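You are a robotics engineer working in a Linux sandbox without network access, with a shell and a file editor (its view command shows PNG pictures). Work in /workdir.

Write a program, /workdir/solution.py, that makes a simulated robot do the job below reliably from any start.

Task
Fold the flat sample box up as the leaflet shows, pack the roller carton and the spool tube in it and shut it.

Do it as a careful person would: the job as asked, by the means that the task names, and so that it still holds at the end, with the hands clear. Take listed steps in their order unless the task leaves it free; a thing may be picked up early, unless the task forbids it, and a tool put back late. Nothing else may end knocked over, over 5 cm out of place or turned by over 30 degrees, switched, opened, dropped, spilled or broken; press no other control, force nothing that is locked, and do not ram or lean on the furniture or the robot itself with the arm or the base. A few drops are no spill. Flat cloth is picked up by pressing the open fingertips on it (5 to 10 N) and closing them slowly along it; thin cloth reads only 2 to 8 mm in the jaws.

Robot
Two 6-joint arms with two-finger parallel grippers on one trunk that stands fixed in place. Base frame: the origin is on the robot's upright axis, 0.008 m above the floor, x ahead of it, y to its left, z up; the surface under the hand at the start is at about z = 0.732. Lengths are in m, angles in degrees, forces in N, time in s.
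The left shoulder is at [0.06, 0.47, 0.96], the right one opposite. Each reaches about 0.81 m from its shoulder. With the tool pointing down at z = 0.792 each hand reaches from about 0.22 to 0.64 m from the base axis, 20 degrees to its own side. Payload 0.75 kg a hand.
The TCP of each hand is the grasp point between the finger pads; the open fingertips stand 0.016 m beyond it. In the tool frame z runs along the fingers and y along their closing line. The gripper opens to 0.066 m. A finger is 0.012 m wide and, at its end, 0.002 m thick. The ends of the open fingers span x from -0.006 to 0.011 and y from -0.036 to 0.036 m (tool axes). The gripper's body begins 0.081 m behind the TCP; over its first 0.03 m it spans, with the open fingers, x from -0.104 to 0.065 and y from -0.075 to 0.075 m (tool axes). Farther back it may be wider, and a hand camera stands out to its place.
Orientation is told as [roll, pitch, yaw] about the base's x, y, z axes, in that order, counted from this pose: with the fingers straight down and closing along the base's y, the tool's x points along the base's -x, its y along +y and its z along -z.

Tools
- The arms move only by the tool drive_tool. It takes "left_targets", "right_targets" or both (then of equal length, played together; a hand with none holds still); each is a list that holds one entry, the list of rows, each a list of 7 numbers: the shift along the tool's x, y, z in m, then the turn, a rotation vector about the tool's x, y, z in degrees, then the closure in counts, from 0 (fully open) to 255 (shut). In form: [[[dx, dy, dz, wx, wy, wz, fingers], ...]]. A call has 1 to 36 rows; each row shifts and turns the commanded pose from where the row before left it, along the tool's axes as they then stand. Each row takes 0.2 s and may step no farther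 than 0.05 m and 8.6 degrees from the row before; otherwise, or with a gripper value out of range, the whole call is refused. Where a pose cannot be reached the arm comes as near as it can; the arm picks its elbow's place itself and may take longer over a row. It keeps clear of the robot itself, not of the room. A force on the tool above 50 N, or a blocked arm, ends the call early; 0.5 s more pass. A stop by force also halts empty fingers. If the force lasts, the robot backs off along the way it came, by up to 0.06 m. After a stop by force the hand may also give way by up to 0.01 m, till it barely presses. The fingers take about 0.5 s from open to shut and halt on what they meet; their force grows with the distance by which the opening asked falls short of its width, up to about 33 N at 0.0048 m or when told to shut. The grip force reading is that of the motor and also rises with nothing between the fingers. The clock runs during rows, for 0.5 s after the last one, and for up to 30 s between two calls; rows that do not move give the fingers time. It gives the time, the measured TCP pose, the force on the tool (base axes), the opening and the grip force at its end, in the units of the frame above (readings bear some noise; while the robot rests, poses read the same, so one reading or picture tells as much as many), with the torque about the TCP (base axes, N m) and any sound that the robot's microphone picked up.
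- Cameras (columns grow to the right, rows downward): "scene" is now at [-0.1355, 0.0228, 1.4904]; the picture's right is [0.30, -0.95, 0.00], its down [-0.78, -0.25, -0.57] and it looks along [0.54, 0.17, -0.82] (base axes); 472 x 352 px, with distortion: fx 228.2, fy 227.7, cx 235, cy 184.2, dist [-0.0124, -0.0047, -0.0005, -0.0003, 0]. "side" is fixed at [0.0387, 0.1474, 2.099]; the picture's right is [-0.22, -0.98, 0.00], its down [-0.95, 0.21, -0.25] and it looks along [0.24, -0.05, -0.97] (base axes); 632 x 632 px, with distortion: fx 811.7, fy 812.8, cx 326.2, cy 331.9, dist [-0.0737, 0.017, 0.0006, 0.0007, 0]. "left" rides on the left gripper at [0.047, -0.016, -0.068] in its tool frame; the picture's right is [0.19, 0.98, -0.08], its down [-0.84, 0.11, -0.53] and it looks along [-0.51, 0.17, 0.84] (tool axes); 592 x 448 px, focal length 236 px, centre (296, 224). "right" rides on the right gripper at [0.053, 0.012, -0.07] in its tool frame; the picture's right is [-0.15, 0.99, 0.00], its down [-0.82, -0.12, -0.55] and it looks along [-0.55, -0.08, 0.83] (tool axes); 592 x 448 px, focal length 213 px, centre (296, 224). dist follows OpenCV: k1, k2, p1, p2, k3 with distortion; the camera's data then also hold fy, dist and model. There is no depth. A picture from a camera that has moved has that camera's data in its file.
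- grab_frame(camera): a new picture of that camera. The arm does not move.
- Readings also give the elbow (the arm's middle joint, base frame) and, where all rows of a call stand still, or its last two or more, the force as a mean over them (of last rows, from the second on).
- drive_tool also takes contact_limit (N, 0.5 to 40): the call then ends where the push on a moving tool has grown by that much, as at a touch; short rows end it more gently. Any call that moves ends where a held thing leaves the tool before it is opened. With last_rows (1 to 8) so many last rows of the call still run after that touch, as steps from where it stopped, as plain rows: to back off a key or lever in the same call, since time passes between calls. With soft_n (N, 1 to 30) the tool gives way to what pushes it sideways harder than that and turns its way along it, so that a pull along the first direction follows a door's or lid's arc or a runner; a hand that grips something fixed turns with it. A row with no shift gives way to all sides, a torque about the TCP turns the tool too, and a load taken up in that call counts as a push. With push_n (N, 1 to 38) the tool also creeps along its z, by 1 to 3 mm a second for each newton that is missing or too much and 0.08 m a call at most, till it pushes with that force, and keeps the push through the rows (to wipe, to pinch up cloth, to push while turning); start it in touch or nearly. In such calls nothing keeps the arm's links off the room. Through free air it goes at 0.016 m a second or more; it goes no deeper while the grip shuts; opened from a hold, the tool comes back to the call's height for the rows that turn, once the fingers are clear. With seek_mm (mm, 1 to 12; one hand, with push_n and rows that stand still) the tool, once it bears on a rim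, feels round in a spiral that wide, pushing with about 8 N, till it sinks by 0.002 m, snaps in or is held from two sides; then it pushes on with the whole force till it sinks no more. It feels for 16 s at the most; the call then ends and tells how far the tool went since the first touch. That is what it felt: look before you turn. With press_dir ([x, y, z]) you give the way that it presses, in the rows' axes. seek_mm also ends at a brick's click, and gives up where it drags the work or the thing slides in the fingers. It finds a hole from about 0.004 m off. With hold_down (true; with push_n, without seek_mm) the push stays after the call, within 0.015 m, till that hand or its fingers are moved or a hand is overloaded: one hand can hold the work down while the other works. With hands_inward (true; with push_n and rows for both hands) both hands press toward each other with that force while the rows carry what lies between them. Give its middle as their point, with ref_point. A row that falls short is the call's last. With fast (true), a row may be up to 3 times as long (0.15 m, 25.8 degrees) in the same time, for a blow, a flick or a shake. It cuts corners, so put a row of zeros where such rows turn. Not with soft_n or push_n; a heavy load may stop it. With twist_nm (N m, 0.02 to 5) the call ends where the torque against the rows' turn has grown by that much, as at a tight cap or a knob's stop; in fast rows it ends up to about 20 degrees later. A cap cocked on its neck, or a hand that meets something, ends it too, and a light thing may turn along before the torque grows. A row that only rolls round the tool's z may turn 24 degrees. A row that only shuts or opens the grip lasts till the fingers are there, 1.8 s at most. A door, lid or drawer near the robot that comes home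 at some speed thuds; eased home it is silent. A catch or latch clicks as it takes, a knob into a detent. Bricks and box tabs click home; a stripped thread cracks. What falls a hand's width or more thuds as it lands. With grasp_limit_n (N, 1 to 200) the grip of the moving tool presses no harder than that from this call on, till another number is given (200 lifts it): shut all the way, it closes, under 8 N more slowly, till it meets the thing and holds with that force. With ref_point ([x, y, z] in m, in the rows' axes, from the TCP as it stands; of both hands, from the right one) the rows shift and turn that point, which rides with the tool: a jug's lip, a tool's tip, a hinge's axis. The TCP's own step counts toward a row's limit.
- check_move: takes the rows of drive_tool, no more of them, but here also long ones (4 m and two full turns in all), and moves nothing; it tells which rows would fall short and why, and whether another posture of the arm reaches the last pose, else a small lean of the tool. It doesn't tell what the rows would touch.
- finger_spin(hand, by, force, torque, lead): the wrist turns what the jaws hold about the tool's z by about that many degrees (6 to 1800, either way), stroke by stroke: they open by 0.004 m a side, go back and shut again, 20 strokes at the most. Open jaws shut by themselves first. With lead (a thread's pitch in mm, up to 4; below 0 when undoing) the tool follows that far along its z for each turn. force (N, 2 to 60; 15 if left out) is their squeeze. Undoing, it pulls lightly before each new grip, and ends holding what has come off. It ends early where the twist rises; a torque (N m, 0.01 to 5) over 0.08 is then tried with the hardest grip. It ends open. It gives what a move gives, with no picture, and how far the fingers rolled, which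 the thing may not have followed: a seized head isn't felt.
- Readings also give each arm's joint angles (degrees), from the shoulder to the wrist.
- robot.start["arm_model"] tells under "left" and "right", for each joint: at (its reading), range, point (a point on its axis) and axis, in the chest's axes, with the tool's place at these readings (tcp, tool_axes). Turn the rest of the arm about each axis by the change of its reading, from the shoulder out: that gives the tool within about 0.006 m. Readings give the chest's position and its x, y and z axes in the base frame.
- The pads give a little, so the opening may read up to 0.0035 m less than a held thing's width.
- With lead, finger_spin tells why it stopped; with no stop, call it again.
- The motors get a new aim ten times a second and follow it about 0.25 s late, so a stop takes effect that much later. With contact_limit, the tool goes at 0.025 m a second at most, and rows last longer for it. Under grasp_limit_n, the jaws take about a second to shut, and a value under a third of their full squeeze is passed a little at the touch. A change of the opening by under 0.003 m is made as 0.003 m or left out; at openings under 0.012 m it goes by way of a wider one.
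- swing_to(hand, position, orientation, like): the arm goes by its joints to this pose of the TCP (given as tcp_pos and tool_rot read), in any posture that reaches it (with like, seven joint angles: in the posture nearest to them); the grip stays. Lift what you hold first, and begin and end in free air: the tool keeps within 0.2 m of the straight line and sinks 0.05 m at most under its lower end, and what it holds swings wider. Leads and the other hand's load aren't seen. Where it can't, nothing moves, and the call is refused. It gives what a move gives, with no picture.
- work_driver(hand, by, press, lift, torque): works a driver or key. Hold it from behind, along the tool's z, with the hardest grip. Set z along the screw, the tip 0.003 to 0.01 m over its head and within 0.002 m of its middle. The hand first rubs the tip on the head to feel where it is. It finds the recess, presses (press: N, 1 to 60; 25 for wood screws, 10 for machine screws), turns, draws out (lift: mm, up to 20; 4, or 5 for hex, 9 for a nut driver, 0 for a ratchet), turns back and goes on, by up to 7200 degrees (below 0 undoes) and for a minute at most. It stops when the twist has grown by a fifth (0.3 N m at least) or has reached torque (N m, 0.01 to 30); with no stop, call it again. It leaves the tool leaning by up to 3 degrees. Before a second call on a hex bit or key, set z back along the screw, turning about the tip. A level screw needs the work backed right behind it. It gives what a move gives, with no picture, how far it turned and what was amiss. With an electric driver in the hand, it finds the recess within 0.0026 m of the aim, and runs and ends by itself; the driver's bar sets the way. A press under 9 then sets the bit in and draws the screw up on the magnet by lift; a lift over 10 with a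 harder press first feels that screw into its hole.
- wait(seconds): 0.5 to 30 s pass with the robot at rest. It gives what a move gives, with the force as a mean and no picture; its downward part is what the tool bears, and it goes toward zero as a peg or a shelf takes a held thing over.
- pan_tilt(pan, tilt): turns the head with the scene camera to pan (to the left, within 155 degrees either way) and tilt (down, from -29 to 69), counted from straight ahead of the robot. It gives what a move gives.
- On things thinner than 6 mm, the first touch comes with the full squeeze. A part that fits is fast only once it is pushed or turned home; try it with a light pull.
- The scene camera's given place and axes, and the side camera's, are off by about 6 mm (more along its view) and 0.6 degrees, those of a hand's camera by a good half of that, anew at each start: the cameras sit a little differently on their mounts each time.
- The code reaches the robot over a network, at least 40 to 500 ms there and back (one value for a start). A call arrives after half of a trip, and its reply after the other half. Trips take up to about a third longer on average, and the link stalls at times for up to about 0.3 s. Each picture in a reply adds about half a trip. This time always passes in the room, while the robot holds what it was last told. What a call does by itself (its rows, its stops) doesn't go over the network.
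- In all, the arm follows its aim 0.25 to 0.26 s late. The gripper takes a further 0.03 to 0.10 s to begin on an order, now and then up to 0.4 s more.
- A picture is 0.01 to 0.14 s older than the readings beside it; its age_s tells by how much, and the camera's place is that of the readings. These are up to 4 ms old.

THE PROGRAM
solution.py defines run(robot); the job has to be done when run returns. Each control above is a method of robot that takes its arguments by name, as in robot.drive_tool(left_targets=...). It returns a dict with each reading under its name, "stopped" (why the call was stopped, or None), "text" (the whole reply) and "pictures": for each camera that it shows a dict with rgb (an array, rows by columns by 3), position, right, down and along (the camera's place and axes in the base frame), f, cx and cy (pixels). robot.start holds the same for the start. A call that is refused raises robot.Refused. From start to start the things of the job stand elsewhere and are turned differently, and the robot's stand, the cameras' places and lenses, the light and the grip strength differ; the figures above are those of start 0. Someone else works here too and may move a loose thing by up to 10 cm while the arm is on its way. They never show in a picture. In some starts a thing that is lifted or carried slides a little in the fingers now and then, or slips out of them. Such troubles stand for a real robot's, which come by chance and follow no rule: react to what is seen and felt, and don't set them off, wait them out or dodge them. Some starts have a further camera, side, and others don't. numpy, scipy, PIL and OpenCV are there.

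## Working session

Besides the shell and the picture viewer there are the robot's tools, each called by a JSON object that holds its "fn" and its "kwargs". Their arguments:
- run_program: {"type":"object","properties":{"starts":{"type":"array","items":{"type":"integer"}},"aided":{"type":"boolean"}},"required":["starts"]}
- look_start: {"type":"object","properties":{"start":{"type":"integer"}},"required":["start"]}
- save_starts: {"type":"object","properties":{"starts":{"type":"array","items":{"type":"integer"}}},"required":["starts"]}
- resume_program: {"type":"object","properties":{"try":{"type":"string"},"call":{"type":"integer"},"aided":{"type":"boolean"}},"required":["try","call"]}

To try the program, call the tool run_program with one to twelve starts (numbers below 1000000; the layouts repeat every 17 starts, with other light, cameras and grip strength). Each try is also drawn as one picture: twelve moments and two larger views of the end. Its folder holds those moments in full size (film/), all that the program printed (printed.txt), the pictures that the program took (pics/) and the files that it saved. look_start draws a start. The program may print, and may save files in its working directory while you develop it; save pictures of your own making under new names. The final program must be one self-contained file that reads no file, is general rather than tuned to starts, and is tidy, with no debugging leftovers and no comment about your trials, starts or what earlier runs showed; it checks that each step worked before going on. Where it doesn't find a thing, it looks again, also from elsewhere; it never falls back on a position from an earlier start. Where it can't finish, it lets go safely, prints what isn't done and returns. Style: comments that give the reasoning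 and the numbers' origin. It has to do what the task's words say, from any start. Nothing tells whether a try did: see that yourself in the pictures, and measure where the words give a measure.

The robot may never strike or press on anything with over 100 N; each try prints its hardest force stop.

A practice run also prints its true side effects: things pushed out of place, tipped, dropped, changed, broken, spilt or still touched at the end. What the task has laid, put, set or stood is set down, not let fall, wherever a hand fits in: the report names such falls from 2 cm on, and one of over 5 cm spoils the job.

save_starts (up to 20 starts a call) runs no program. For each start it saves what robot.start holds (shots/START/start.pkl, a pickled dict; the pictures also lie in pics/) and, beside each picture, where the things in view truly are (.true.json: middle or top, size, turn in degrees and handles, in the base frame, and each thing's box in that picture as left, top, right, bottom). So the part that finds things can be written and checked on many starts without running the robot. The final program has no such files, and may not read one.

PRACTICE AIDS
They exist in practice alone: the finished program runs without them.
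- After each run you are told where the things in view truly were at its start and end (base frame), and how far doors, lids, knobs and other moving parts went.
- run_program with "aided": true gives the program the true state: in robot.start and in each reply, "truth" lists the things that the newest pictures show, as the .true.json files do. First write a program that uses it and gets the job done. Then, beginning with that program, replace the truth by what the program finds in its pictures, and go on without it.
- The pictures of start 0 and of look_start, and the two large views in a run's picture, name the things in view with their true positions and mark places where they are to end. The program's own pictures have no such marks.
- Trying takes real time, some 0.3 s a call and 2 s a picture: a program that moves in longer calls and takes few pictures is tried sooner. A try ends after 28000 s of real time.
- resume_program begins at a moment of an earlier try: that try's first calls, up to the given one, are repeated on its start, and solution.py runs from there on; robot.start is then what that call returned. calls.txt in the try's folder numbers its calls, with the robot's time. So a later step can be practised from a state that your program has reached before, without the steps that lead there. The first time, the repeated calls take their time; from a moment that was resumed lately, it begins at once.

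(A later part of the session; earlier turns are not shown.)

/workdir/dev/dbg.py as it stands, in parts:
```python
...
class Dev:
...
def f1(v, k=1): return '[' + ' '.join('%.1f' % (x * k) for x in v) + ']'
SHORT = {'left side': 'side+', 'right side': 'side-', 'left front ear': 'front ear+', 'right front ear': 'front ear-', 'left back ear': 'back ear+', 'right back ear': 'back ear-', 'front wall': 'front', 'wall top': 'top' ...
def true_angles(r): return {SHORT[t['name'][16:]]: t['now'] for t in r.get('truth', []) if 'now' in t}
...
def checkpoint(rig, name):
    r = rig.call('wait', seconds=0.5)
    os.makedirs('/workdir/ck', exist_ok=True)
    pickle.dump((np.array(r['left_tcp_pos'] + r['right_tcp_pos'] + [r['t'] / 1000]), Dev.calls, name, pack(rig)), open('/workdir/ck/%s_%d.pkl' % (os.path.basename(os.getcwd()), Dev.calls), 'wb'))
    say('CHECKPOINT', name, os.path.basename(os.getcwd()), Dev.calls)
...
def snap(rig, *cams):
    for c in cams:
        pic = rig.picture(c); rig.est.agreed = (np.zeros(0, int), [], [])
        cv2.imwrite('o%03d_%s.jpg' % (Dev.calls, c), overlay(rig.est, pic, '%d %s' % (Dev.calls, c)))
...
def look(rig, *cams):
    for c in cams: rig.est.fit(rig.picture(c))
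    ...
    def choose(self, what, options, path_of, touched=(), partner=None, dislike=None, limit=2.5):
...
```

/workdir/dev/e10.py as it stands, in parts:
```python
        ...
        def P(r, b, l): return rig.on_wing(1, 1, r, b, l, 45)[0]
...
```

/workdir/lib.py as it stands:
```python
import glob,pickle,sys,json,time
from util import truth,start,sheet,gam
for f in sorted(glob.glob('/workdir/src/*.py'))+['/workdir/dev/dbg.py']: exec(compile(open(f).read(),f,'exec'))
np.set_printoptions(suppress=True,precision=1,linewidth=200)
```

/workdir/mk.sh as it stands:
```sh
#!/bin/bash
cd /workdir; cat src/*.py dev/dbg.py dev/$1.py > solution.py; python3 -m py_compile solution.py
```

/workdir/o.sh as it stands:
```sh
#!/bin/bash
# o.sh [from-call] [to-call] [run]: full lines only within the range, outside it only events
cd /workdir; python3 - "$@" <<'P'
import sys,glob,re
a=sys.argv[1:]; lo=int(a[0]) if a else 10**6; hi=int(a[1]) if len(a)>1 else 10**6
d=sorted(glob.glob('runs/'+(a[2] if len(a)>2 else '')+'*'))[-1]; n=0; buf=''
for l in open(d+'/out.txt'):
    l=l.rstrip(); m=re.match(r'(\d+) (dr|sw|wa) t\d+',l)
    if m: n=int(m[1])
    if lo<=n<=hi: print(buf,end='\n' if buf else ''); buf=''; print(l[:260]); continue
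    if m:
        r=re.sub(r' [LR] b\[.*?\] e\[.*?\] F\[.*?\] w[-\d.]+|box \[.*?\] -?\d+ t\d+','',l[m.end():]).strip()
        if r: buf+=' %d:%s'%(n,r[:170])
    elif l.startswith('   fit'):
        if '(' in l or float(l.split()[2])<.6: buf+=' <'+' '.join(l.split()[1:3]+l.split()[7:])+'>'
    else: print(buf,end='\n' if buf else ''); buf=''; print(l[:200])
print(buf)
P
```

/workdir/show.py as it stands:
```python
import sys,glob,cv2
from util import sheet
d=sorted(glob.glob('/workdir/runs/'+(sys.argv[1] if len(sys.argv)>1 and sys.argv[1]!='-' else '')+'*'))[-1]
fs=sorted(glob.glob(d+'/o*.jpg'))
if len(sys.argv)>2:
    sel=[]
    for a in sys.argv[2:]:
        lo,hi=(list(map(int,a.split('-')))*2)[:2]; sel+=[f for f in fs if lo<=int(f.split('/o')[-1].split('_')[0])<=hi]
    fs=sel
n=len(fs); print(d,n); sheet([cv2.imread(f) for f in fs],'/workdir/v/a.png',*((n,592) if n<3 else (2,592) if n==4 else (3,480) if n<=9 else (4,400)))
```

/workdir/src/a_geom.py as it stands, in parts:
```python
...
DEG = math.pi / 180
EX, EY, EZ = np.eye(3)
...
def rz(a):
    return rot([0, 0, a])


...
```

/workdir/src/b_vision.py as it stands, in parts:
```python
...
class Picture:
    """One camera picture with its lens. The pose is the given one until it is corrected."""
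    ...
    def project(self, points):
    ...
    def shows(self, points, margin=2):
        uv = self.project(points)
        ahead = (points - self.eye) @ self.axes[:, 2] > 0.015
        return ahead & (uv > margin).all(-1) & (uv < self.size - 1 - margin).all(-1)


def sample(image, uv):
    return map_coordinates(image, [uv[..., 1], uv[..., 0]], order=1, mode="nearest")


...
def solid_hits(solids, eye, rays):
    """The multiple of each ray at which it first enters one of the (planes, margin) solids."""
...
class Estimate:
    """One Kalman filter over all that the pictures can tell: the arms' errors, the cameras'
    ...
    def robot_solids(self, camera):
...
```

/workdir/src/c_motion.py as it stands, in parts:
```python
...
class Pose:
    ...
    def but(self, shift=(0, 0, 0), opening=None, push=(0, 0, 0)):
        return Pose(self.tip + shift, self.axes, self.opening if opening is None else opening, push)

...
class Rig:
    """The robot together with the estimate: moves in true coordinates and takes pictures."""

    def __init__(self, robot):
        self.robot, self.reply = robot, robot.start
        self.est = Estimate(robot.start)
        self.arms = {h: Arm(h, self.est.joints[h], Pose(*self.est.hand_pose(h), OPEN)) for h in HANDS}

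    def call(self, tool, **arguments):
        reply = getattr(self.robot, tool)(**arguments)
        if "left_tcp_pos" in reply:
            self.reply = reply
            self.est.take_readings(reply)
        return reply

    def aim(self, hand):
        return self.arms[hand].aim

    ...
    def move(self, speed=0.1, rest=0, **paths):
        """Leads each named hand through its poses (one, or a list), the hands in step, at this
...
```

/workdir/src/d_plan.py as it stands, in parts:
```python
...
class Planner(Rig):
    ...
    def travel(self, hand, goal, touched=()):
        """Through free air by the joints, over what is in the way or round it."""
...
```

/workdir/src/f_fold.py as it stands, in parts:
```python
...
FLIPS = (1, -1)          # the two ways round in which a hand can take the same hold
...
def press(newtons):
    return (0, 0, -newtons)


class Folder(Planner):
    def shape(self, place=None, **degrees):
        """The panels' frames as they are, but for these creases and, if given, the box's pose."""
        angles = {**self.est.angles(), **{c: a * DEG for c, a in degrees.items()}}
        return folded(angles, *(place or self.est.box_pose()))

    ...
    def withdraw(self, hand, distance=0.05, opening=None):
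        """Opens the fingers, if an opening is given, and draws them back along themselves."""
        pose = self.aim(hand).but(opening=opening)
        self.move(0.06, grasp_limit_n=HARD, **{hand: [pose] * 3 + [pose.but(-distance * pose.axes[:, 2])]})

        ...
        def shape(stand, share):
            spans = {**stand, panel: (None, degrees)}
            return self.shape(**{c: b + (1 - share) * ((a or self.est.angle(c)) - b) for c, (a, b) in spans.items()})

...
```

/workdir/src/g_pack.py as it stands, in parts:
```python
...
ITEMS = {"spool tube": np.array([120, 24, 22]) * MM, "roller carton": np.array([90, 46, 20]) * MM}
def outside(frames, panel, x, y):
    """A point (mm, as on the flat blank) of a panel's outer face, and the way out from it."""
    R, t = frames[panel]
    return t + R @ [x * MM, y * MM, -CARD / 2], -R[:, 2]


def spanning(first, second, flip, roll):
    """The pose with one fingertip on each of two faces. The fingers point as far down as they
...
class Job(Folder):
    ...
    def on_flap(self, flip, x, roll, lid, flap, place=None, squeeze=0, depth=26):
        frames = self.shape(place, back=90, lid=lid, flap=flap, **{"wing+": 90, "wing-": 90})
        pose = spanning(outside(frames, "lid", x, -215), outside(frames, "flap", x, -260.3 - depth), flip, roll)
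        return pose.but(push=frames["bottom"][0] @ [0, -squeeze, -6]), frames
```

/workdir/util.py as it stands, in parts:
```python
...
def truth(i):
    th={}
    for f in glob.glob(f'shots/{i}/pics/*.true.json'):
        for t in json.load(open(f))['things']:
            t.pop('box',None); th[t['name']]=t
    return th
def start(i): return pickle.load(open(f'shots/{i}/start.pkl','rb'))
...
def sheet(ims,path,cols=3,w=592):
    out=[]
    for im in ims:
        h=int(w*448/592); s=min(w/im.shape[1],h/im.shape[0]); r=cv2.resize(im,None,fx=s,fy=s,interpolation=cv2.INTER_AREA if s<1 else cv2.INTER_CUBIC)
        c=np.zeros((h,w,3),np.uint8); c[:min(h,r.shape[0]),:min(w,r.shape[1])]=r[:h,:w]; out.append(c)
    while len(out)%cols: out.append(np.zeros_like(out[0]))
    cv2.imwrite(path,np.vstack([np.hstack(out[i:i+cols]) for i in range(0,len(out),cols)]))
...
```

{"fn": "resume_program", "kwargs": {"try": "027_start15", "call": 296, "aided": true}}

```text
start 15: the program ran to its end; ended at 792 s after 33 calls; force stops 0; side effects: sample box lid is still touched; picture: runs/029_start15/film.png
truly, at the start (base frame, m): flat sample box middle [0.48, 0.018, 0.751], turned -177.0 degrees; roller carton middle [0.578, 0.303, 0.759], turned -54.0 degrees; flat sample box inside top [0.48, 0.016, 0.752], turned -177.0 degrees; spool tube middle [0.332, 0.272, 0.76], turned -32.0 degrees; flat sample box right side middle [0.369, 0.012, 0.751], turned to 0.0 degrees (shut 90.0, open 0.0); flat sample box right back ear middle [0.375, -0.086, 0.751], turned to 0.0 degrees (shut 90.0, open 0.0); flat sample box right front ear middle [0.364, 0.112, 0.751], turned to -0.0 degrees (shut 90.0, open 0.0); flat sample box back wall middle [0.485, -0.081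, 0.751], turned to -0.0 degrees (shut 90.0, open 0.0); flat sample box right lid wing middle [0.39, -0.182, 0.751], turned to 0.0 degrees (shut 90.0, open 0.0); flat sample box inner wall middle [0.472, 0.17, 0.751], turned to 0.0 degrees (shut 90.0, open 0.0); flat sample box front wall middle [0.475, 0.116, 0.751], turned to -0.0 degrees (shut 90.0, open 0.0); flat sample box wall top middle [0.473, 0.143, 0.751], turned to -0.0 degrees (shut 90.0, open 0.0); flat sample box lid middle [0.49, -0.173, 0.751], turned to 0.0 degrees (shut 90.0, open 0.0); flat sample box left side middle [0.59, 0.023, 0.751], turned to 0.0 degrees (shut 90.0, open 0.0); flat sample box left back ear middle [0.595, -0.074, 0.751], turned to 0.0 degrees (shut 90.0, open 0.0); flat sample box left front ear middle [0.585, 0.123, 0.751], turned to -0.0 degrees (shut 90.0, open 0.0)
truly, at the end (base frame, m): flat sample box middle [0.355, 0.008, 0.751], turned 163.0 degrees; spool tube middle [0.339, -0.033, 0.763], turned 163.0 degrees; flat sample box left lid wing middle [0.435, -0.016, 0.81], turned to 87.1 degrees (shut 90.0, open 0.0); flat sample box right lid wing middle [0.276, 0.032, 0.81], turned to 87.2 degrees (shut 90.0, open 0.0); flat sample box left side middle [0.439, -0.017, 0.775], turned to 89.1 degrees (shut 90.0, open 0.0); flat sample box right side middle [0.272, 0.033, 0.775], turned to 89.2 degrees (shut 90.0, open 0.0); flat sample box lid middle [0.353, -0.001, 0.826], turned to 66.6 degrees (shut 90.0, open 0.0); flat sample box lid flap middle [0.375, 0.074, 0.841], turned to 60.2 degrees (shut 90.0, open 0.0); flat sample box left front ear middle [0.431, 0.059, 0.775], turned to 89.6 degrees (shut 90.0, open 0.0); flat sample box left back ear middle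 [0.392, -0.077, 0.775], turned to 90.0 degrees (shut 90.0, open 0.0); flat sample box wall top middle [0.376, 0.076, 0.799], turned to 89.6 degrees (shut 90.0, open 0.0); flat sample box right back ear middle [0.278, -0.042, 0.775], turned to 90.0 degrees (shut 90.0, open 0.0); flat sample box inner wall middle [0.375, 0.073, 0.775], turned to 89.5 degrees (shut 90.0, open 0.0); flat sample box front wall middle [0.377, 0.079, 0.775], turned to 89.4 degrees (shut 90.0, open 0.0); flat sample box back wall middle [0.334, -0.062, 0.775], turned to 90.5 degrees (shut 90.0, open 0.0); leaflet middle [0.779, 0.013, 0.882], turned -90.0 degrees
truly, parts that move: flat sample box right side turns from 90 (shut) to 0 (open) degrees: 0 at the start, 0 to 89.2 on the way, 89.2 at the end; flat sample box right back ear turns from 90 (shut) to 0 (open) degrees: 0 at the start, 0 to 90 on the way, 90 at the end; flat sample box right front ear turns from 90 (shut) to 0 (open) degrees: -0 at the start, -0 to 89.6 on the way, 89.6 at the end; flat sample box back wall turns from 90 (shut) to 0 (open) degrees: -0 at the start, -0 to 90.5 on the way, 90.5 at the end; flat sample box right lid wing turns from 90 (shut) to 0 (open) degrees: 0 at the start, 0 to 119.3 on the way, 87.2 at the end; flat sample box inner wall turns from 90 (shut) to 0 (open) degrees: 0 at the start, 0 to 89.5 on the way, 89.5 at the end; flat sample box front wall turns from 90 (shut) to 0 (open) degrees: -0 at the start, -0 to 89.4 on the way, 89.4 at the end; flat sample box wall top turns from 90 (shut) to 0 (open) degrees: -0 at the start, -0 to 89.7 on the way, 89.6 at the end
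```

```bash
cd /workdir && ./o.sh 314 400; python3 show.py - 317-330
```

```text
restored 296 packed 0.0004582575694955335
  plan take a side ('left', 1.0, 20.0, -45.0) {'wrist': 19, 'card': 9} 0.1s
 297:back=37 be+=85 be-=84 flap=60 front=89 inner=90 lid=7 side+=89 side-=89 top=90 wing+=60 wing-=59 299:fe-=90 306:fe+=90 307:back=62 be+=87 be-=87 lid=10 308:back=76 lid=13 309:back=90 be+=90 be-=90 lid=15 310:lid=30 311:lid=42
314 dr t772 L b[-87.0 63.5 89.3] e[0.5 -2.2 -0.5] F[2.7 -2.5 -2.1] w23.8
315 wa t773
CHECKPOINT lidup 029_start15 315
316 dr t778 L b[-86.1 -4.4 156.8] e[-0.2 1.4 1.5] F[-2.2 3.1 -0.8] w64.7
   fit left 0.98 [356.3 1.4 750.3] -17.4
   fit right 0.90 [356.6 0.8 750.4] -17.4
319 dr t781 L b[-78.5 -2.2 113.9] e[-2.5 2.6 -2.6] F[-2.2 1.3 2.7] w64.7 R b[72.8 -4.2 113.0] e[-2.0 -1.1 -0.7] F[-0.2 0.9 -1.6] w64.0  lid=44 wing+=57 wing-=57
320 dr t782 L b[-70.5 -4.4 115.8] e[-0.4 2.5 -3.4] F[3.0 -3.2 0.5] w64.7 R b[66.8 -6.4 115.0] e[-1.8 -0.9 -1.8] F[-3.5 -4.6 0.1] w64.0  lid=41 wing+=62 wing-=64
321 dr t783 L b[-60.9 -9.4 122.0] e[2.0 2.2 -1.9] F[-1.6 -1.6 -1.6] w65.1 R b[58.2 -10.5 121.2] e[-3.4 0.0 -0.6] F[-0.6 -4.9 1.5] w61.2 box [359 5 751] -17 t0 lid=37 wing+=88 wing-=90
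322 dr t784 L b[-53.1 -11.5 123.3] e[1.0 -0.0 -0.6] F[-1.6 -4.8 0.6] w58.1 R b[51.4 -12.1 122.2] e[-1.6 -1.5 0.3] F[2.1 -4.2 -0.6] w56.2 box [359 4 751] -17 t0 wing+=112 wing-=114
323 dr t786 L b[-50.9 6.0 105.9] e[2.8 3.1 -2.6] F[0.1 -3.6 -0.7] w58.1 R b[49.5 2.9 107.0] e[-3.1 -0.8 0.7] F[2.7 -2.3 1.0] w56.2 box [358 6 751] -17 t0 lid=48 wing-=116
324 dr t787 L b[-49.1 15.2 93.4] e[4.4 3.8 -1.6] F[-1.7 -1.9 1.2] w58.1 R b[48.4 12.8 95.0] e[-3.7 0.6 2.2] F[4.7 0.0 1.7] w56.2 box [358 7 751] -17 t0 lid=55
325 dr t789 L b[-48.5 22.0 77.0] e[6.4 3.1 0.3] F[-3.4 -0.2 2.2] w58.1 R b[45.1 18.3 74.3] e[-8.6 -1.1 -0.5] F[3.4 0.4 1.9] w56.2 box [356 8 751] -17 t0 lid=65 wing+=109 wing-=119
326 dr t790 L b[-67.2 18.1 74.3] e[-0.2 -0.8 -1.8] F[-1.9 3.3 0.6] w61.2 R b[58.1 19.7 71.0] e[-7.7 0.2 -3.1] F[3.5 5.4 -1.4] w62.4 box [355 8 751] -17 t0 lid=67 wing+=87 wing-=87
   fit left 0.94 [352.5 6.4 750.3] -17.1
   fit right 0.85 [352.6 6.7 750.4] -17.0
329 wa t792
CHECKPOINT wingsin 029_start15 329

/workdir/runs/029_start15 4
```

```bash
cd /workdir && cat > dev/e11.py <<'E'
def experiment(rig, at):
    est = rig.est
    T = ('lid', 'flap', 'wing+', 'wing-', 'top', 'inner', 'front')
    if at == 'wingsin':
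        rig.withdraw('left')
        _, *g = rig.choose('tuck the flap', itertools.product(['left'], FLIPS, (0, -20, -40), (0, -15, 15, -30, 30)),
            lambda _, *g: [rig.on_flap(*g, l, f) for l, f in ((66, 50), (74, 103))], T, rig.aim('right'), lambda _, f, x, r: abs(x) / 200 + abs(r) / 200)
        p = rig.on_flap(*g, 66, 50)[0]
        rig.travel('left', p.but(0.03 * EZ)); rig.look('left')
        rig.move(0.04, left=rig.on_flap(*g, 66, 50)[0])
        rig.withdraw('right')
        def behind(flip, roll, f=0):
            frames = rig.shape(back=90)
            return spanning(outside(frames, 'back', g[1] - 28, -108), outside(frames, 'back', g[1] + 28, -108), flip, roll).but(push=f * frames['bottom'][0][:, 1]), frames
        _, *b = rig.choose('back the box', itertools.product(['right'], FLIPS, (40, 50, 60)), lambda _, *b: [behind(*b)], ('back', 'back ear+', 'back ear-'), rig.aim('left'))
        p = behind(*b)[0]
        rig.travel('right', p.but(-0.03 * p.axes[:, 2])); rig.look('left', 'right')
        rig.move(0.04, right=behind(*b)[0])
        for l, f, s in ((68, 80, 4), (69, 103, 8), (73, 103, 8), (77, 100, 8)):
            rig.move(0.03, left=rig.on_flap(*g, l, f, None, s)[0], right=behind(*b, s)[0])
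        snap(rig, 'left')
        rig.move(0.03, left=rig.on_flap(*g, 79, 70, None, 0, 12)[0], right=behind(*b, 0)[0])
        def top(l, f):
            frames = rig.shape(back=90, lid=l)
            return spanning(outside(frames, 'lid', g[1], -215), outside(frames, 'lid', g[1], -250), g[0], g[2]).but(push=press(f))
        rig.move(0.03, left=rig.on_flap(*g, 80, 0, None, 0, 12)[0])
        for l, f in ((82, 6), (86, 8), (90, 10), (90, 20)): rig.move(0.03, left=top(l, f))
        rig.call('wait', seconds=10)
        rig.withdraw('left'); rig.withdraw('right'); rig.look('left', 'right')
        rig.call('wait', seconds=30); snap(rig, 'scene')
        checkpoint(rig, 'shut')
E
./mk.sh e11
```

```text
(no output)
```

{"fn": "resume_program", "kwargs": {"try": "029_start15", "call": 329, "aided": true}}

```text
start 15: the program ran to its end; ended at 872 s after 28 calls; force stops 0; side effects: none; picture: runs/030_start15/film.png
truly, at the start (base frame, m): flat sample box middle [0.48, 0.018, 0.751], turned -177.0 degrees; roller carton middle [0.578, 0.303, 0.759], turned -54.0 degrees; flat sample box inside top [0.48, 0.016, 0.752], turned -177.0 degrees; spool tube middle [0.332, 0.272, 0.76], turned -32.0 degrees; flat sample box right side middle [0.369, 0.012, 0.751], turned to 0.0 degrees (shut 90.0, open 0.0); flat sample box right back ear middle [0.375, -0.086, 0.751], turned to 0.0 degrees (shut 90.0, open 0.0); flat sample box right front ear middle [0.364, 0.112, 0.751], turned to -0.0 degrees (shut 90.0, open 0.0); flat sample box back wall middle [0.485, -0.081, 0.751], turned to -0.0 degrees (shut 90.0, open 0.0); flat sample box right lid wing middle [0.39, -0.182, 0.751], turned to 0.0 degrees (shut 90.0, open 0.0); flat sample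 box inner wall middle [0.472, 0.17, 0.751], turned to 0.0 degrees (shut 90.0, open 0.0); flat sample box front wall middle [0.475, 0.116, 0.751], turned to -0.0 degrees (shut 90.0, open 0.0); flat sample box wall top middle [0.473, 0.143, 0.751], turned to -0.0 degrees (shut 90.0, open 0.0); flat sample box lid middle [0.49, -0.173, 0.751], turned to 0.0 degrees (shut 90.0, open 0.0); flat sample box left side middle [0.59, 0.023, 0.751], turned to 0.0 degrees (shut 90.0, open 0.0); flat sample box left back ear middle [0.595, -0.074, 0.751], turned to 0.0 degrees (shut 90.0, open 0.0); flat sample box left front ear middle [0.585, 0.123, 0.751], turned to -0.0 degrees (shut 90.0, open 0.0)
truly, at the end (base frame, m): flat sample box middle [0.355, 0.011, 0.751], turned 163.0 degrees; flat sample box inside top [0.355, 0.009, 0.752], turned 163.0 degrees; spool tube middle [0.339, -0.031, 0.763], turned 163.0 degrees; flat sample box back wall middle [0.334, -0.061, 0.775], turned to 87.5 degrees (shut 90.0, open 0.0); flat sample box wall top middle [0.376, 0.079, 0.799], turned to 89.6 degrees (shut 90.0, open 0.0); flat sample box lid middle [0.353, 0.004, 0.795], turned to 95.2 degrees (shut 90.0, open 0.0); flat sample box inner wall middle [0.375, 0.075, 0.775], turned to 89.5 degrees (shut 90.0, open 0.0); flat sample box lid flap middle [0.373, 0.071, 0.773], turned to 84.5 degrees (shut 90.0, open 0.0); flat sample box right back ear middle [0.278, -0.04, 0.775], turned to 89.4 degrees (shut 90.0, open 0.0); flat sample box front wall middle [0.377, 0.082, 0.775], turned to 89.4 degrees (shut 90.0, open 0.0); flat sample box left back ear middle [0.392, -0.074, 0.775], turned to 89.4 degrees (shut 90.0, open 0.0); flat sample box right lid wing middle [0.275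, 0.03, 0.777], turned to 87.8 degrees (shut 90.0, open 0.0); flat sample box right side middle [0.272, 0.036, 0.775], turned to 89.7 degrees (shut 90.0, open 0.0); flat sample box left lid wing middle [0.433, -0.018, 0.777], turned to 87.8 degrees (shut 90.0, open 0.0); flat sample box left side middle [0.438, -0.014, 0.775], turned to 89.7 degrees (shut 90.0, open 0.0); leaflet middle [0.779, 0.013, 0.882], turned -90.0 degrees
truly, parts that move: flat sample box right side turns from 90 (shut) to 0 (open) degrees: 0 at the start, 0 to 89.7 on the way, 89.7 at the end; flat sample box right back ear turns from 90 (shut) to 0 (open) degrees: 0 at the start, 0 to 90 on the way, 89.4 at the end; flat sample box right front ear turns from 90 (shut) to 0 (open) degrees: -0 at the start, -0 to -0 on the way, -0 at the end; flat sample box back wall turns from 90 (shut) to 0 (open) degrees: -0 at the start, -0 to 90.5 on the way, 87.5 at the end; flat sample box right lid wing turns from 90 (shut) to 0 (open) degrees: 0 at the start, 0 to 119.3 on the way, 87.8 at the end; flat sample box inner wall turns from 90 (shut) to 0 (open) degrees: 0 at the start, 0 to 89.5 on the way, 89.5 at the end; flat sample box front wall turns from 90 (shut) to 0 (open) degrees: -0 at the start, -0 to 89.4 on the way, 89.4 at the end; flat sample box wall top turns from 90 (shut) to 0 (open) degrees: -0 at the start, -0 to 89.7 on the way, 89.6 at the end
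```

```bash
cd /workdir && ./o.sh 314 400; python3 show.py
```

```text
restored 329 wingsin 0.0004690415759823845
330 dr t794 L b[-84.0 13.5 120.5] e[-0.7 -1.4 -0.5] F[2.2 -3.5 -1.5] w61.2 box [355 8 751] -17 t0 back=90 be+=90 be-=90 flap=60 front=89 inner=90 lid=66 side+=89 side-=89 top=90 wing+=87 wing-=87
  plan tuck the flap ('left', -1.0, 0.0, -15.0) {'other hand': 15} 0.1s
331 dr t799 L b[-3.7 40.6 120.4] e[-0.5 -2.3 -0.7] F[0.1 -0.4 1.5] w64.4
   fit left 1.00 [352.5 7.5 750.4] -17.0
333 dr t801 L b[-6.5 41.3 86.6] e[-3.2 -1.7 -4.4] F[0.6 0.5 2.9] w64.0  lid=68
334 dr t803 R b[93.6 -12.2 107.9] e[-1.1 -1.4 -3.2] F[3.4 4.4 -1.4] w62.0
  plan back the box ('right', 1.0, 50.0) {'wrist': 18, 'card': 11} 0.0s
335 dr t808 R b[-3.7 -108.0 48.7] e[-3.7 -4.0 -1.9] F[-1.3 -2.1 1.6] w56.2
   fit left 0.84 [352.3 7.3 750.4] -16.9
   fit right 0.81 [352.3 7.5 750.3] -17.0
338 dr t811 R b[-1.5 -84.9 29.1] e[-1.5 -3.9 -2.2] F[-1.4 -3.0 1.9] w56.2
339 dr t812 L b[-7.4 37.3 76.7] e[-4.1 -2.8 -4.7] F[3.4 -0.5 0.2] w59.7 R b[-2.6 -82.8 29.8] e[-2.6 -1.8 -1.5] F[-0.5 -2.4 1.9] w56.2  back=88 flap=76 lid=74
340 dr t814 L b[-7.5 31.9 73.1] e[-4.2 -3.7 -4.1] F[4.2 1.0 0.7] w51.1 R b[-2.8 -82.6 29.9] e[-2.8 -1.6 -1.4] F[-0.7 -6.2 1.0] w56.2  flap=107
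341 dr t815 L b[-7.7 33.2 66.1] e[-4.4 -4.2 -3.4] F[5.1 1.4 -0.2] w51.1 R b[-2.8 -82.5 29.9] e[-2.8 -1.5 -1.4] F[-0.8 -6.6 1.5] w56.2  lid=79
342 dr t816 L b[-7.7 34.4 59.2] e[-4.4 -4.9 -2.5] F[-0.3 3.4 1.7] w51.1 R b[-2.8 -82.5 30.0] e[-2.8 -1.5 -1.3] F[-1.5 -5.5 1.6] w56.2  lid=82
344 dr t818 L b[-6.8 39.0 63.0] e[-3.6 -3.7 -3.2] F[-2.2 1.3 1.9] w53.8 R b[-1.3 -82.8 29.7] e[-1.3 -1.8 -1.6] F[-1.1 -1.1 2.1] w56.2 box [355 9 751] -17 t0 flap=94
345 dr t819 L b[-7.5 41.6 68.0] e[-4.2 -3.3 -3.2] F[-2.5 1.7 1.8] w56.9 box [355 11 751] -17 t0 lid=84
346 dr t820 L b[-6.1 36.1 62.1] e[-2.8 1.4 -3.4] F[-3.2 3.1 3.1] w34.7 box [356 11 751] -17 t0 flap=91 lid=87
347 dr t821 L b[-6.8 36.1 53.0] e[-3.5 0.5 -4.9] F[5.1 -3.9 -0.9] w35.1  flap=88 lid=92
348 dr t822 L b[-7.0 36.2 45.8] e[-3.7 0.2 -4.4] F[2.3 -2.7 1.3] w35.1  flap=84 lid=95
349 dr t823 L b[-7.0 36.4 45.6] e[-3.8 0.4 -4.7] F[5.0 -4.1 5.2] w35.5
350 wa t834 box [355 11 751] -17 t0
351 dr t836 L b[-18.3 35.3 95.7] e[-2.1 -0.7 -2.8] F[3.0 -2.5 -1.3] w35.1
352 dr t839 R b[-1.0 -119.6 60.7] e[-1.0 -0.3 -2.7] F[2.1 2.3 -2.8] w56.2
   fit left 0.96 [352.6 9.5 750.3] -17.1
   fit right 0.93 [352.4 9.7 750.3] -17.0
355 wa t870
357 wa t872
CHECKPOINT shut 030_start15 357

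/workdir/runs/030_start15 7
```

View /workdir/v/a.png

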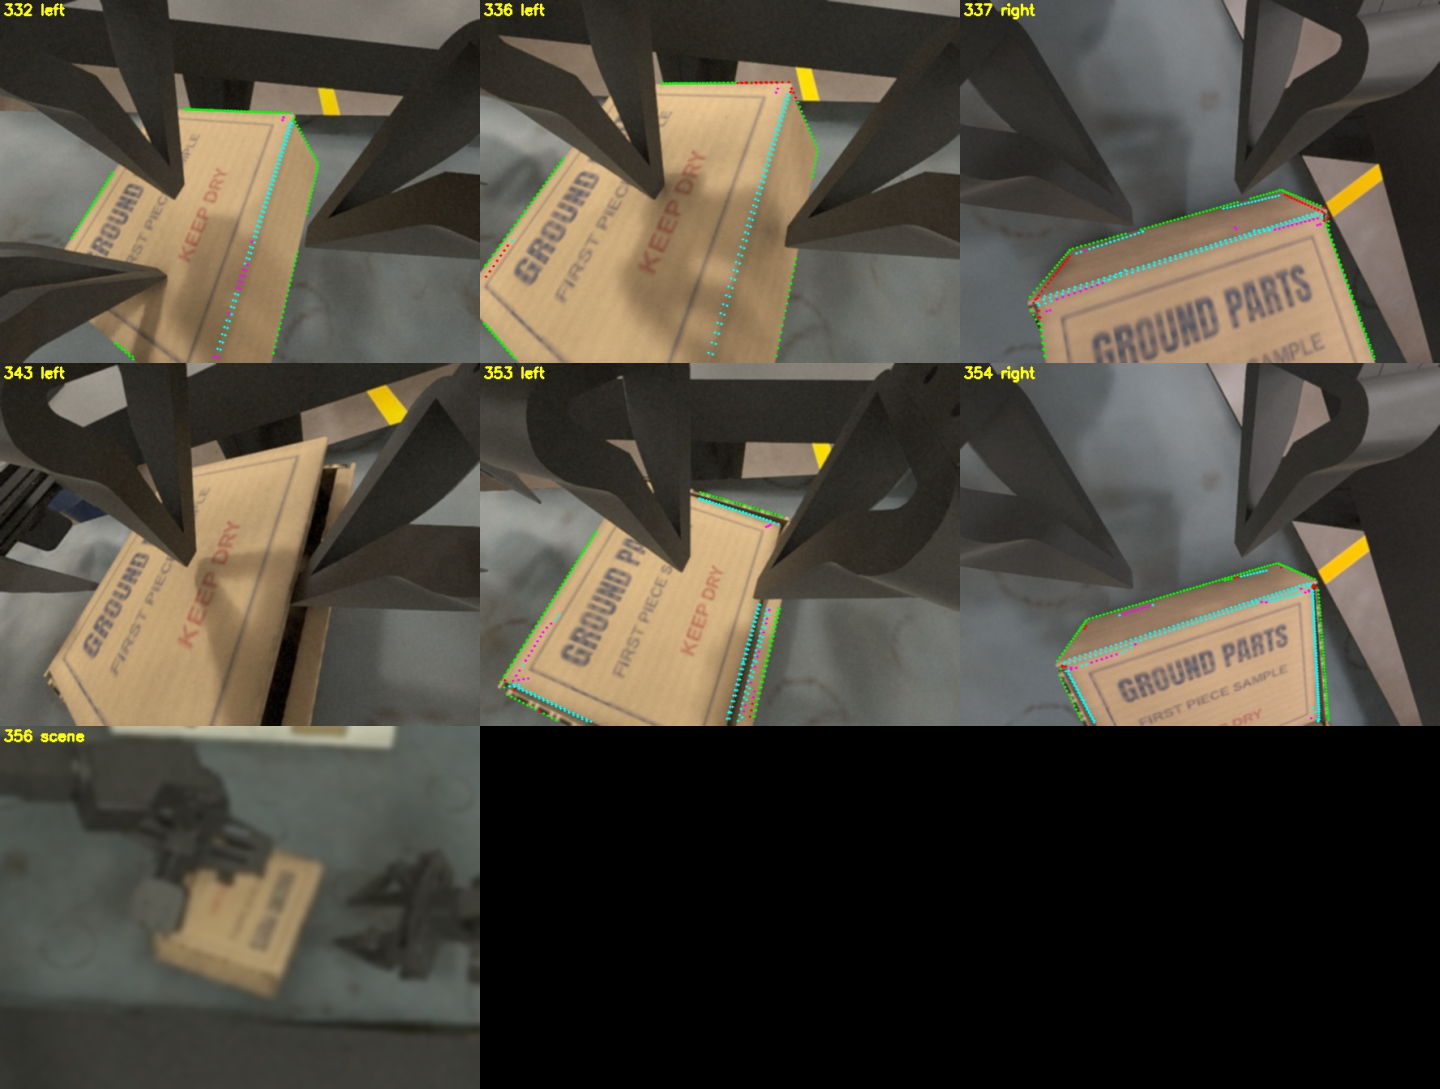

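```bash
cd /workdir
python3 - <<'E'
from util import *
ims=[]
for i in list(range(17))+[17,19,22]:
    s=start(i); im=s['pictures']['scene']['rgb'][...,::-1].copy(); cv2.putText(im,'%d %s'%(i,s['head pan, tilt']),(5,340),0,.6,(0,255,255),2); ims.append(im)
sheet(ims,'v/a.png',4,420)
E
```

```text
(no output)
```

View /workdir/v/a.png

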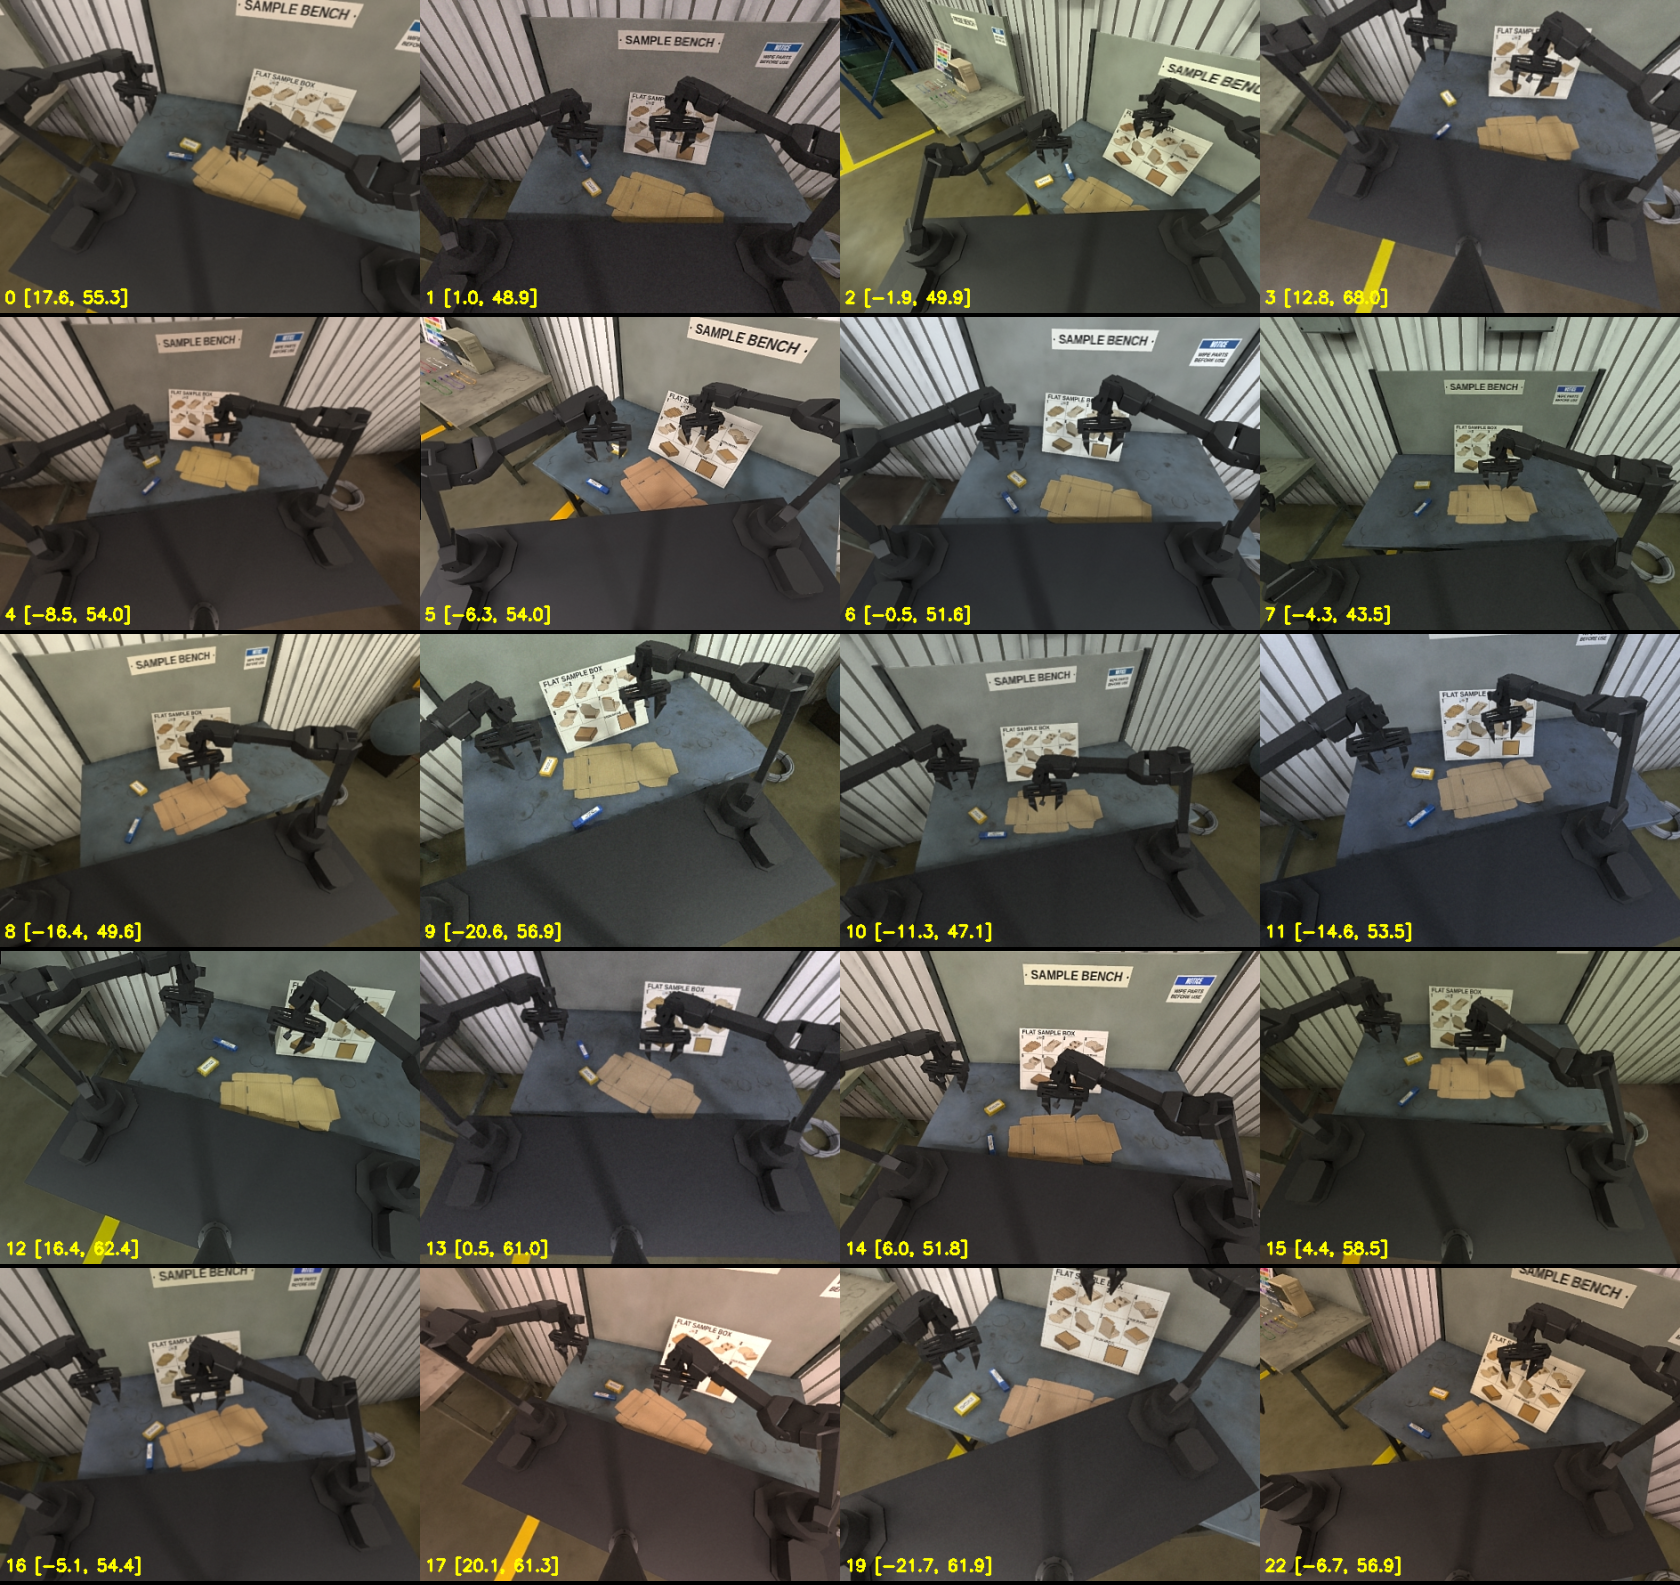

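```bash
cd /workdir && cat > t17.py <<'E'
from lib import *
np.set_printoptions(precision=2)
ALL=sorted(int(d.split('/')[1]) for d in glob.glob('shots/*'))
rows={}
for i in ALL:
    s=start(i); T=truth(i); est=Estimate(s)
    if i<17: print(i,'L',np.array(s['left_tcp_pos']),'R',np.array(s['right_tcp_pos']),np.round(s['right_tool_rot']),'cam',np.array(s['pictures']['scene']['position']),'side' in s['pictures'],[(np.round(T[n]['centre'][:2],2).tolist(),T[n]['yaw']) for n in ITEMS if n in T])
    for cam in ('scene','left','right'):
        pic=Picture(cam,s['pictures'][cam]); solids=est.robot_solids(cam)
        def col(P):
            ok=pic.shows(P)&(solid_hits(solids,pic.eye,P-pic.eye)>1)
            if ok.mean()<.5: return None
            uv=pic.project(P[ok]); c=np.stack([sample(pic.rgb[...,k],uv) for k in range(3)],1)+4
            return np.c_[(c[:,0]-c[:,2])/(c[:,0]+c[:,2]+4),np.log(c[:,1]/np.sqrt(c[:,0]*c[:,2])),np.log(c.sum(1))]
        b=T['flat sample box']; g=np.mgrid[-1:1:30j,-1:1:30j].reshape(2,-1).T
        card=col(b['centre']+np.c_[g*.06,0*g[:,0]])
        if card is None: continue
        card=np.median(card,0); rows.setdefault((cam=='scene','card'),[]).append(card)
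        for n in ITEMS:
            t=T[n]; c=col(t['centre']+np.c_[g*(ITEMS[n][:2]/2+.03),0*g[:,0]]@rz(t['yaw']*DEG).T)
            if c is None: continue
            o=np.argsort(c[:,0]*(1 if 'tube' in n else -1))
            rows.setdefault((cam=='scene',n),[]).append(np.median(c[o[:60]],0)-card); rows.setdefault((cam=='scene','bench'),[]).append(np.median(c,0)-card)
            rows.setdefault((cam=='scene',n+'-bench'),[]).append(np.median(c[o[:60]],0)-np.median(c,0))
for k,v in sorted(rows.items()): v=np.array(v); print(k,len(v),'min',v.min(0),'med',np.median(v,0),'max',v.max(0))
E
python3 t17.py
```

```text
0 L [0.36 0.45 0.98] R [0.29 0.02 0.94] [-1.  0.  0.] cam [-0.14  0.02  1.49] True [([0.36, 0.32], -82.0), ([0.44, 0.3], -99.0)]
1 L [0.32 0.14 1.03] R [ 0.32 -0.14  1.06] [-1.  1.  0.] cam [-0.13  0.    1.5 ] True [([0.55, 0.21], 34.0), ([0.38, 0.14], 40.0)]
2 L [0.35 0.03 0.98] R [ 0.42 -0.36  1.04] [-0.  1.  0.] cam [-0.13 -0.    1.5 ] True [([0.47, -0.05], -165.0), ([0.4, 0.09], -62.0)]
3 L [0.35 0.23 1.08] R [ 0.34 -0.09  1.02] [-1.  0.  0.] cam [-0.15  0.01  1.48] True [([0.26, 0.24], 149.0), ([0.47, 0.26], -135.0)]
4 L [0.33 0.13 1.01] R [ 0.38 -0.17  0.98] [-1.  1.  0.] cam [-0.13 -0.01  1.49] True [([0.36, 0.2], -43.0), ([0.53, 0.2], -63.0)]
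5 L [0.28 0.04 1.04] R [ 0.39 -0.29  0.97] [-0.  1.  0.] cam [-0.13 -0.01  1.49] True [([0.36, 0.12], -128.0), ([0.58, 0.02], 58.0)]
6 L [0.32 0.15 1.05] R [ 0.33 -0.13  1.06] [-1.  1.  0.] cam [-0.13 -0.    1.5 ] True [([0.32, 0.21], 37.0), ([0.45, 0.19], -133.0)]
7 L [0.31 0.73 0.99] R [ 0.32 -0.14  1.04] [-1.  1.  0.] cam [-0.12 -0.01  1.51] True [([0.46, 0.22], -34.0), ([0.63, 0.24], -93.0)]
8 L [0.33 0.72 1.07] R [ 0.32 -0.14  1.01] [-1.  0.  0.] cam [-0.13 -0.02  1.5 ] True [([0.32, 0.18], 152.0), ([0.57, 0.14], 32.0)]
9 L [0.34 0.11 1.04] R [ 0.41 -0.28  1.01] [-0.  1.  0.] cam [-0.14 -0.03  1.49] True [([0.26, -0.0], 107.0), ([0.55, 0.09], -32.0)]
10 L [0.36 0.21 1.04] R [ 0.28 -0.06  0.94] [-1.  0.  0.] cam [-0.13 -0.02  1.5 ] True [([0.32, 0.18], 81.0), ([0.44, 0.25], 38.0)]
11 L [0.34 0.11 1.05] R [ 0.46 -0.27  0.97] [-0.  1.  0.] cam [-0.13 -0.02  1.49] True [([0.34, 0.07], -58.0), ([0.56, 0.04], -113.0)]
12 L [0.34 0.24 1.03] R [ 0.34 -0.07  1.02] [-1.  1.  0.] cam [-0.14  0.02  1.48] True [([0.54, 0.17], 75.0), ([0.4, 0.21], -25.0)]
13 L [0.43 0.29 0.98] R [ 0.33 -0.11  0.98] [-1.  0.  0.] cam [-0.14  0.    1.48] True [([0.6, 0.23], 26.0), ([0.44, 0.18], 43.0)]
14 L [0.36 0.4  0.98] R [0.29 0.01 0.98] [-1.  0.  0.] cam [-0.13  0.01  1.5 ] True [([0.25, 0.28], -157.0), ([0.46, 0.33], 140.0)]
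15 L [0.44 0.33 1.  ] R [ 0.35 -0.03  1.  ] [-1.  1.  0.] cam [-0.14  0.01  1.49] True [([0.33, 0.27], -32.0), ([0.58, 0.3], -54.0)]
16 L [0.38 0.3  1.02] R [ 0.29 -0.02  1.04] [-1.  0.  0.] cam [-0.13 -0.01  1.49] True [([0.3, 0.22], -178.0), ([0.42, 0.21], 137.0)]
(False, 'bench') 29 min [-0.34 -0.13 -0.74] med [-0.28 -0.07 -0.57] max [-0.17  0.01 -0.28]
(False, 'card') 30 min [0.11 0.01 5.81] med [0.25 0.1  6.  ] max [0.35 0.19 6.34]
(False, 'roller carton') 16 min [ 0.12  0.13 -0.43] med [ 0.2   0.24 -0.09] max [0.37 0.49 0.09]
(False, 'roller carton-bench') 16 min [0.35 0.18 0.18] med [0.49 0.3  0.42] max [0.61 0.51 0.7 ]
(False, 'spool tube') 13 min [-0.79 -0.24 -1.1 ] med [-0.64 -0.11 -0.57] max [-0.55 -0.04 -0.38]
(False, 'spool tube-bench') 13 min [-0.45 -0.15 -0.47] med [-0.34 -0.05  0.  ] max [-0.3   0.04  0.15]
(True, 'bench') 47 min [-0.39 -0.15 -0.85] med [-0.26 -0.07 -0.6 ] max [-0.13  0.01 -0.08]
(True, 'card') 24 min [0.14 0.01 5.76] med [0.28 0.09 6.02] max [0.37 0.18 6.16]
(True, 'roller carton') 23 min [ 0.02  0.05 -0.44] med [ 0.11  0.16 -0.24] max [0.29 0.41 0.04]
(True, 'roller carton-bench') 23 min [ 0.25  0.15 -0.05] med [0.34 0.2  0.28] max [0.52 0.41 0.43]
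(True, 'spool tube') 24 min [-0.68 -0.25 -0.95] med [-0.57 -0.11 -0.64] max [-0.44  0.02 -0.15]
(True, 'spool tube-bench') 24 min [-0.39 -0.12 -0.25] med [-0.26 -0.05 -0.03] max [-0.12  0.07  0.18]
```

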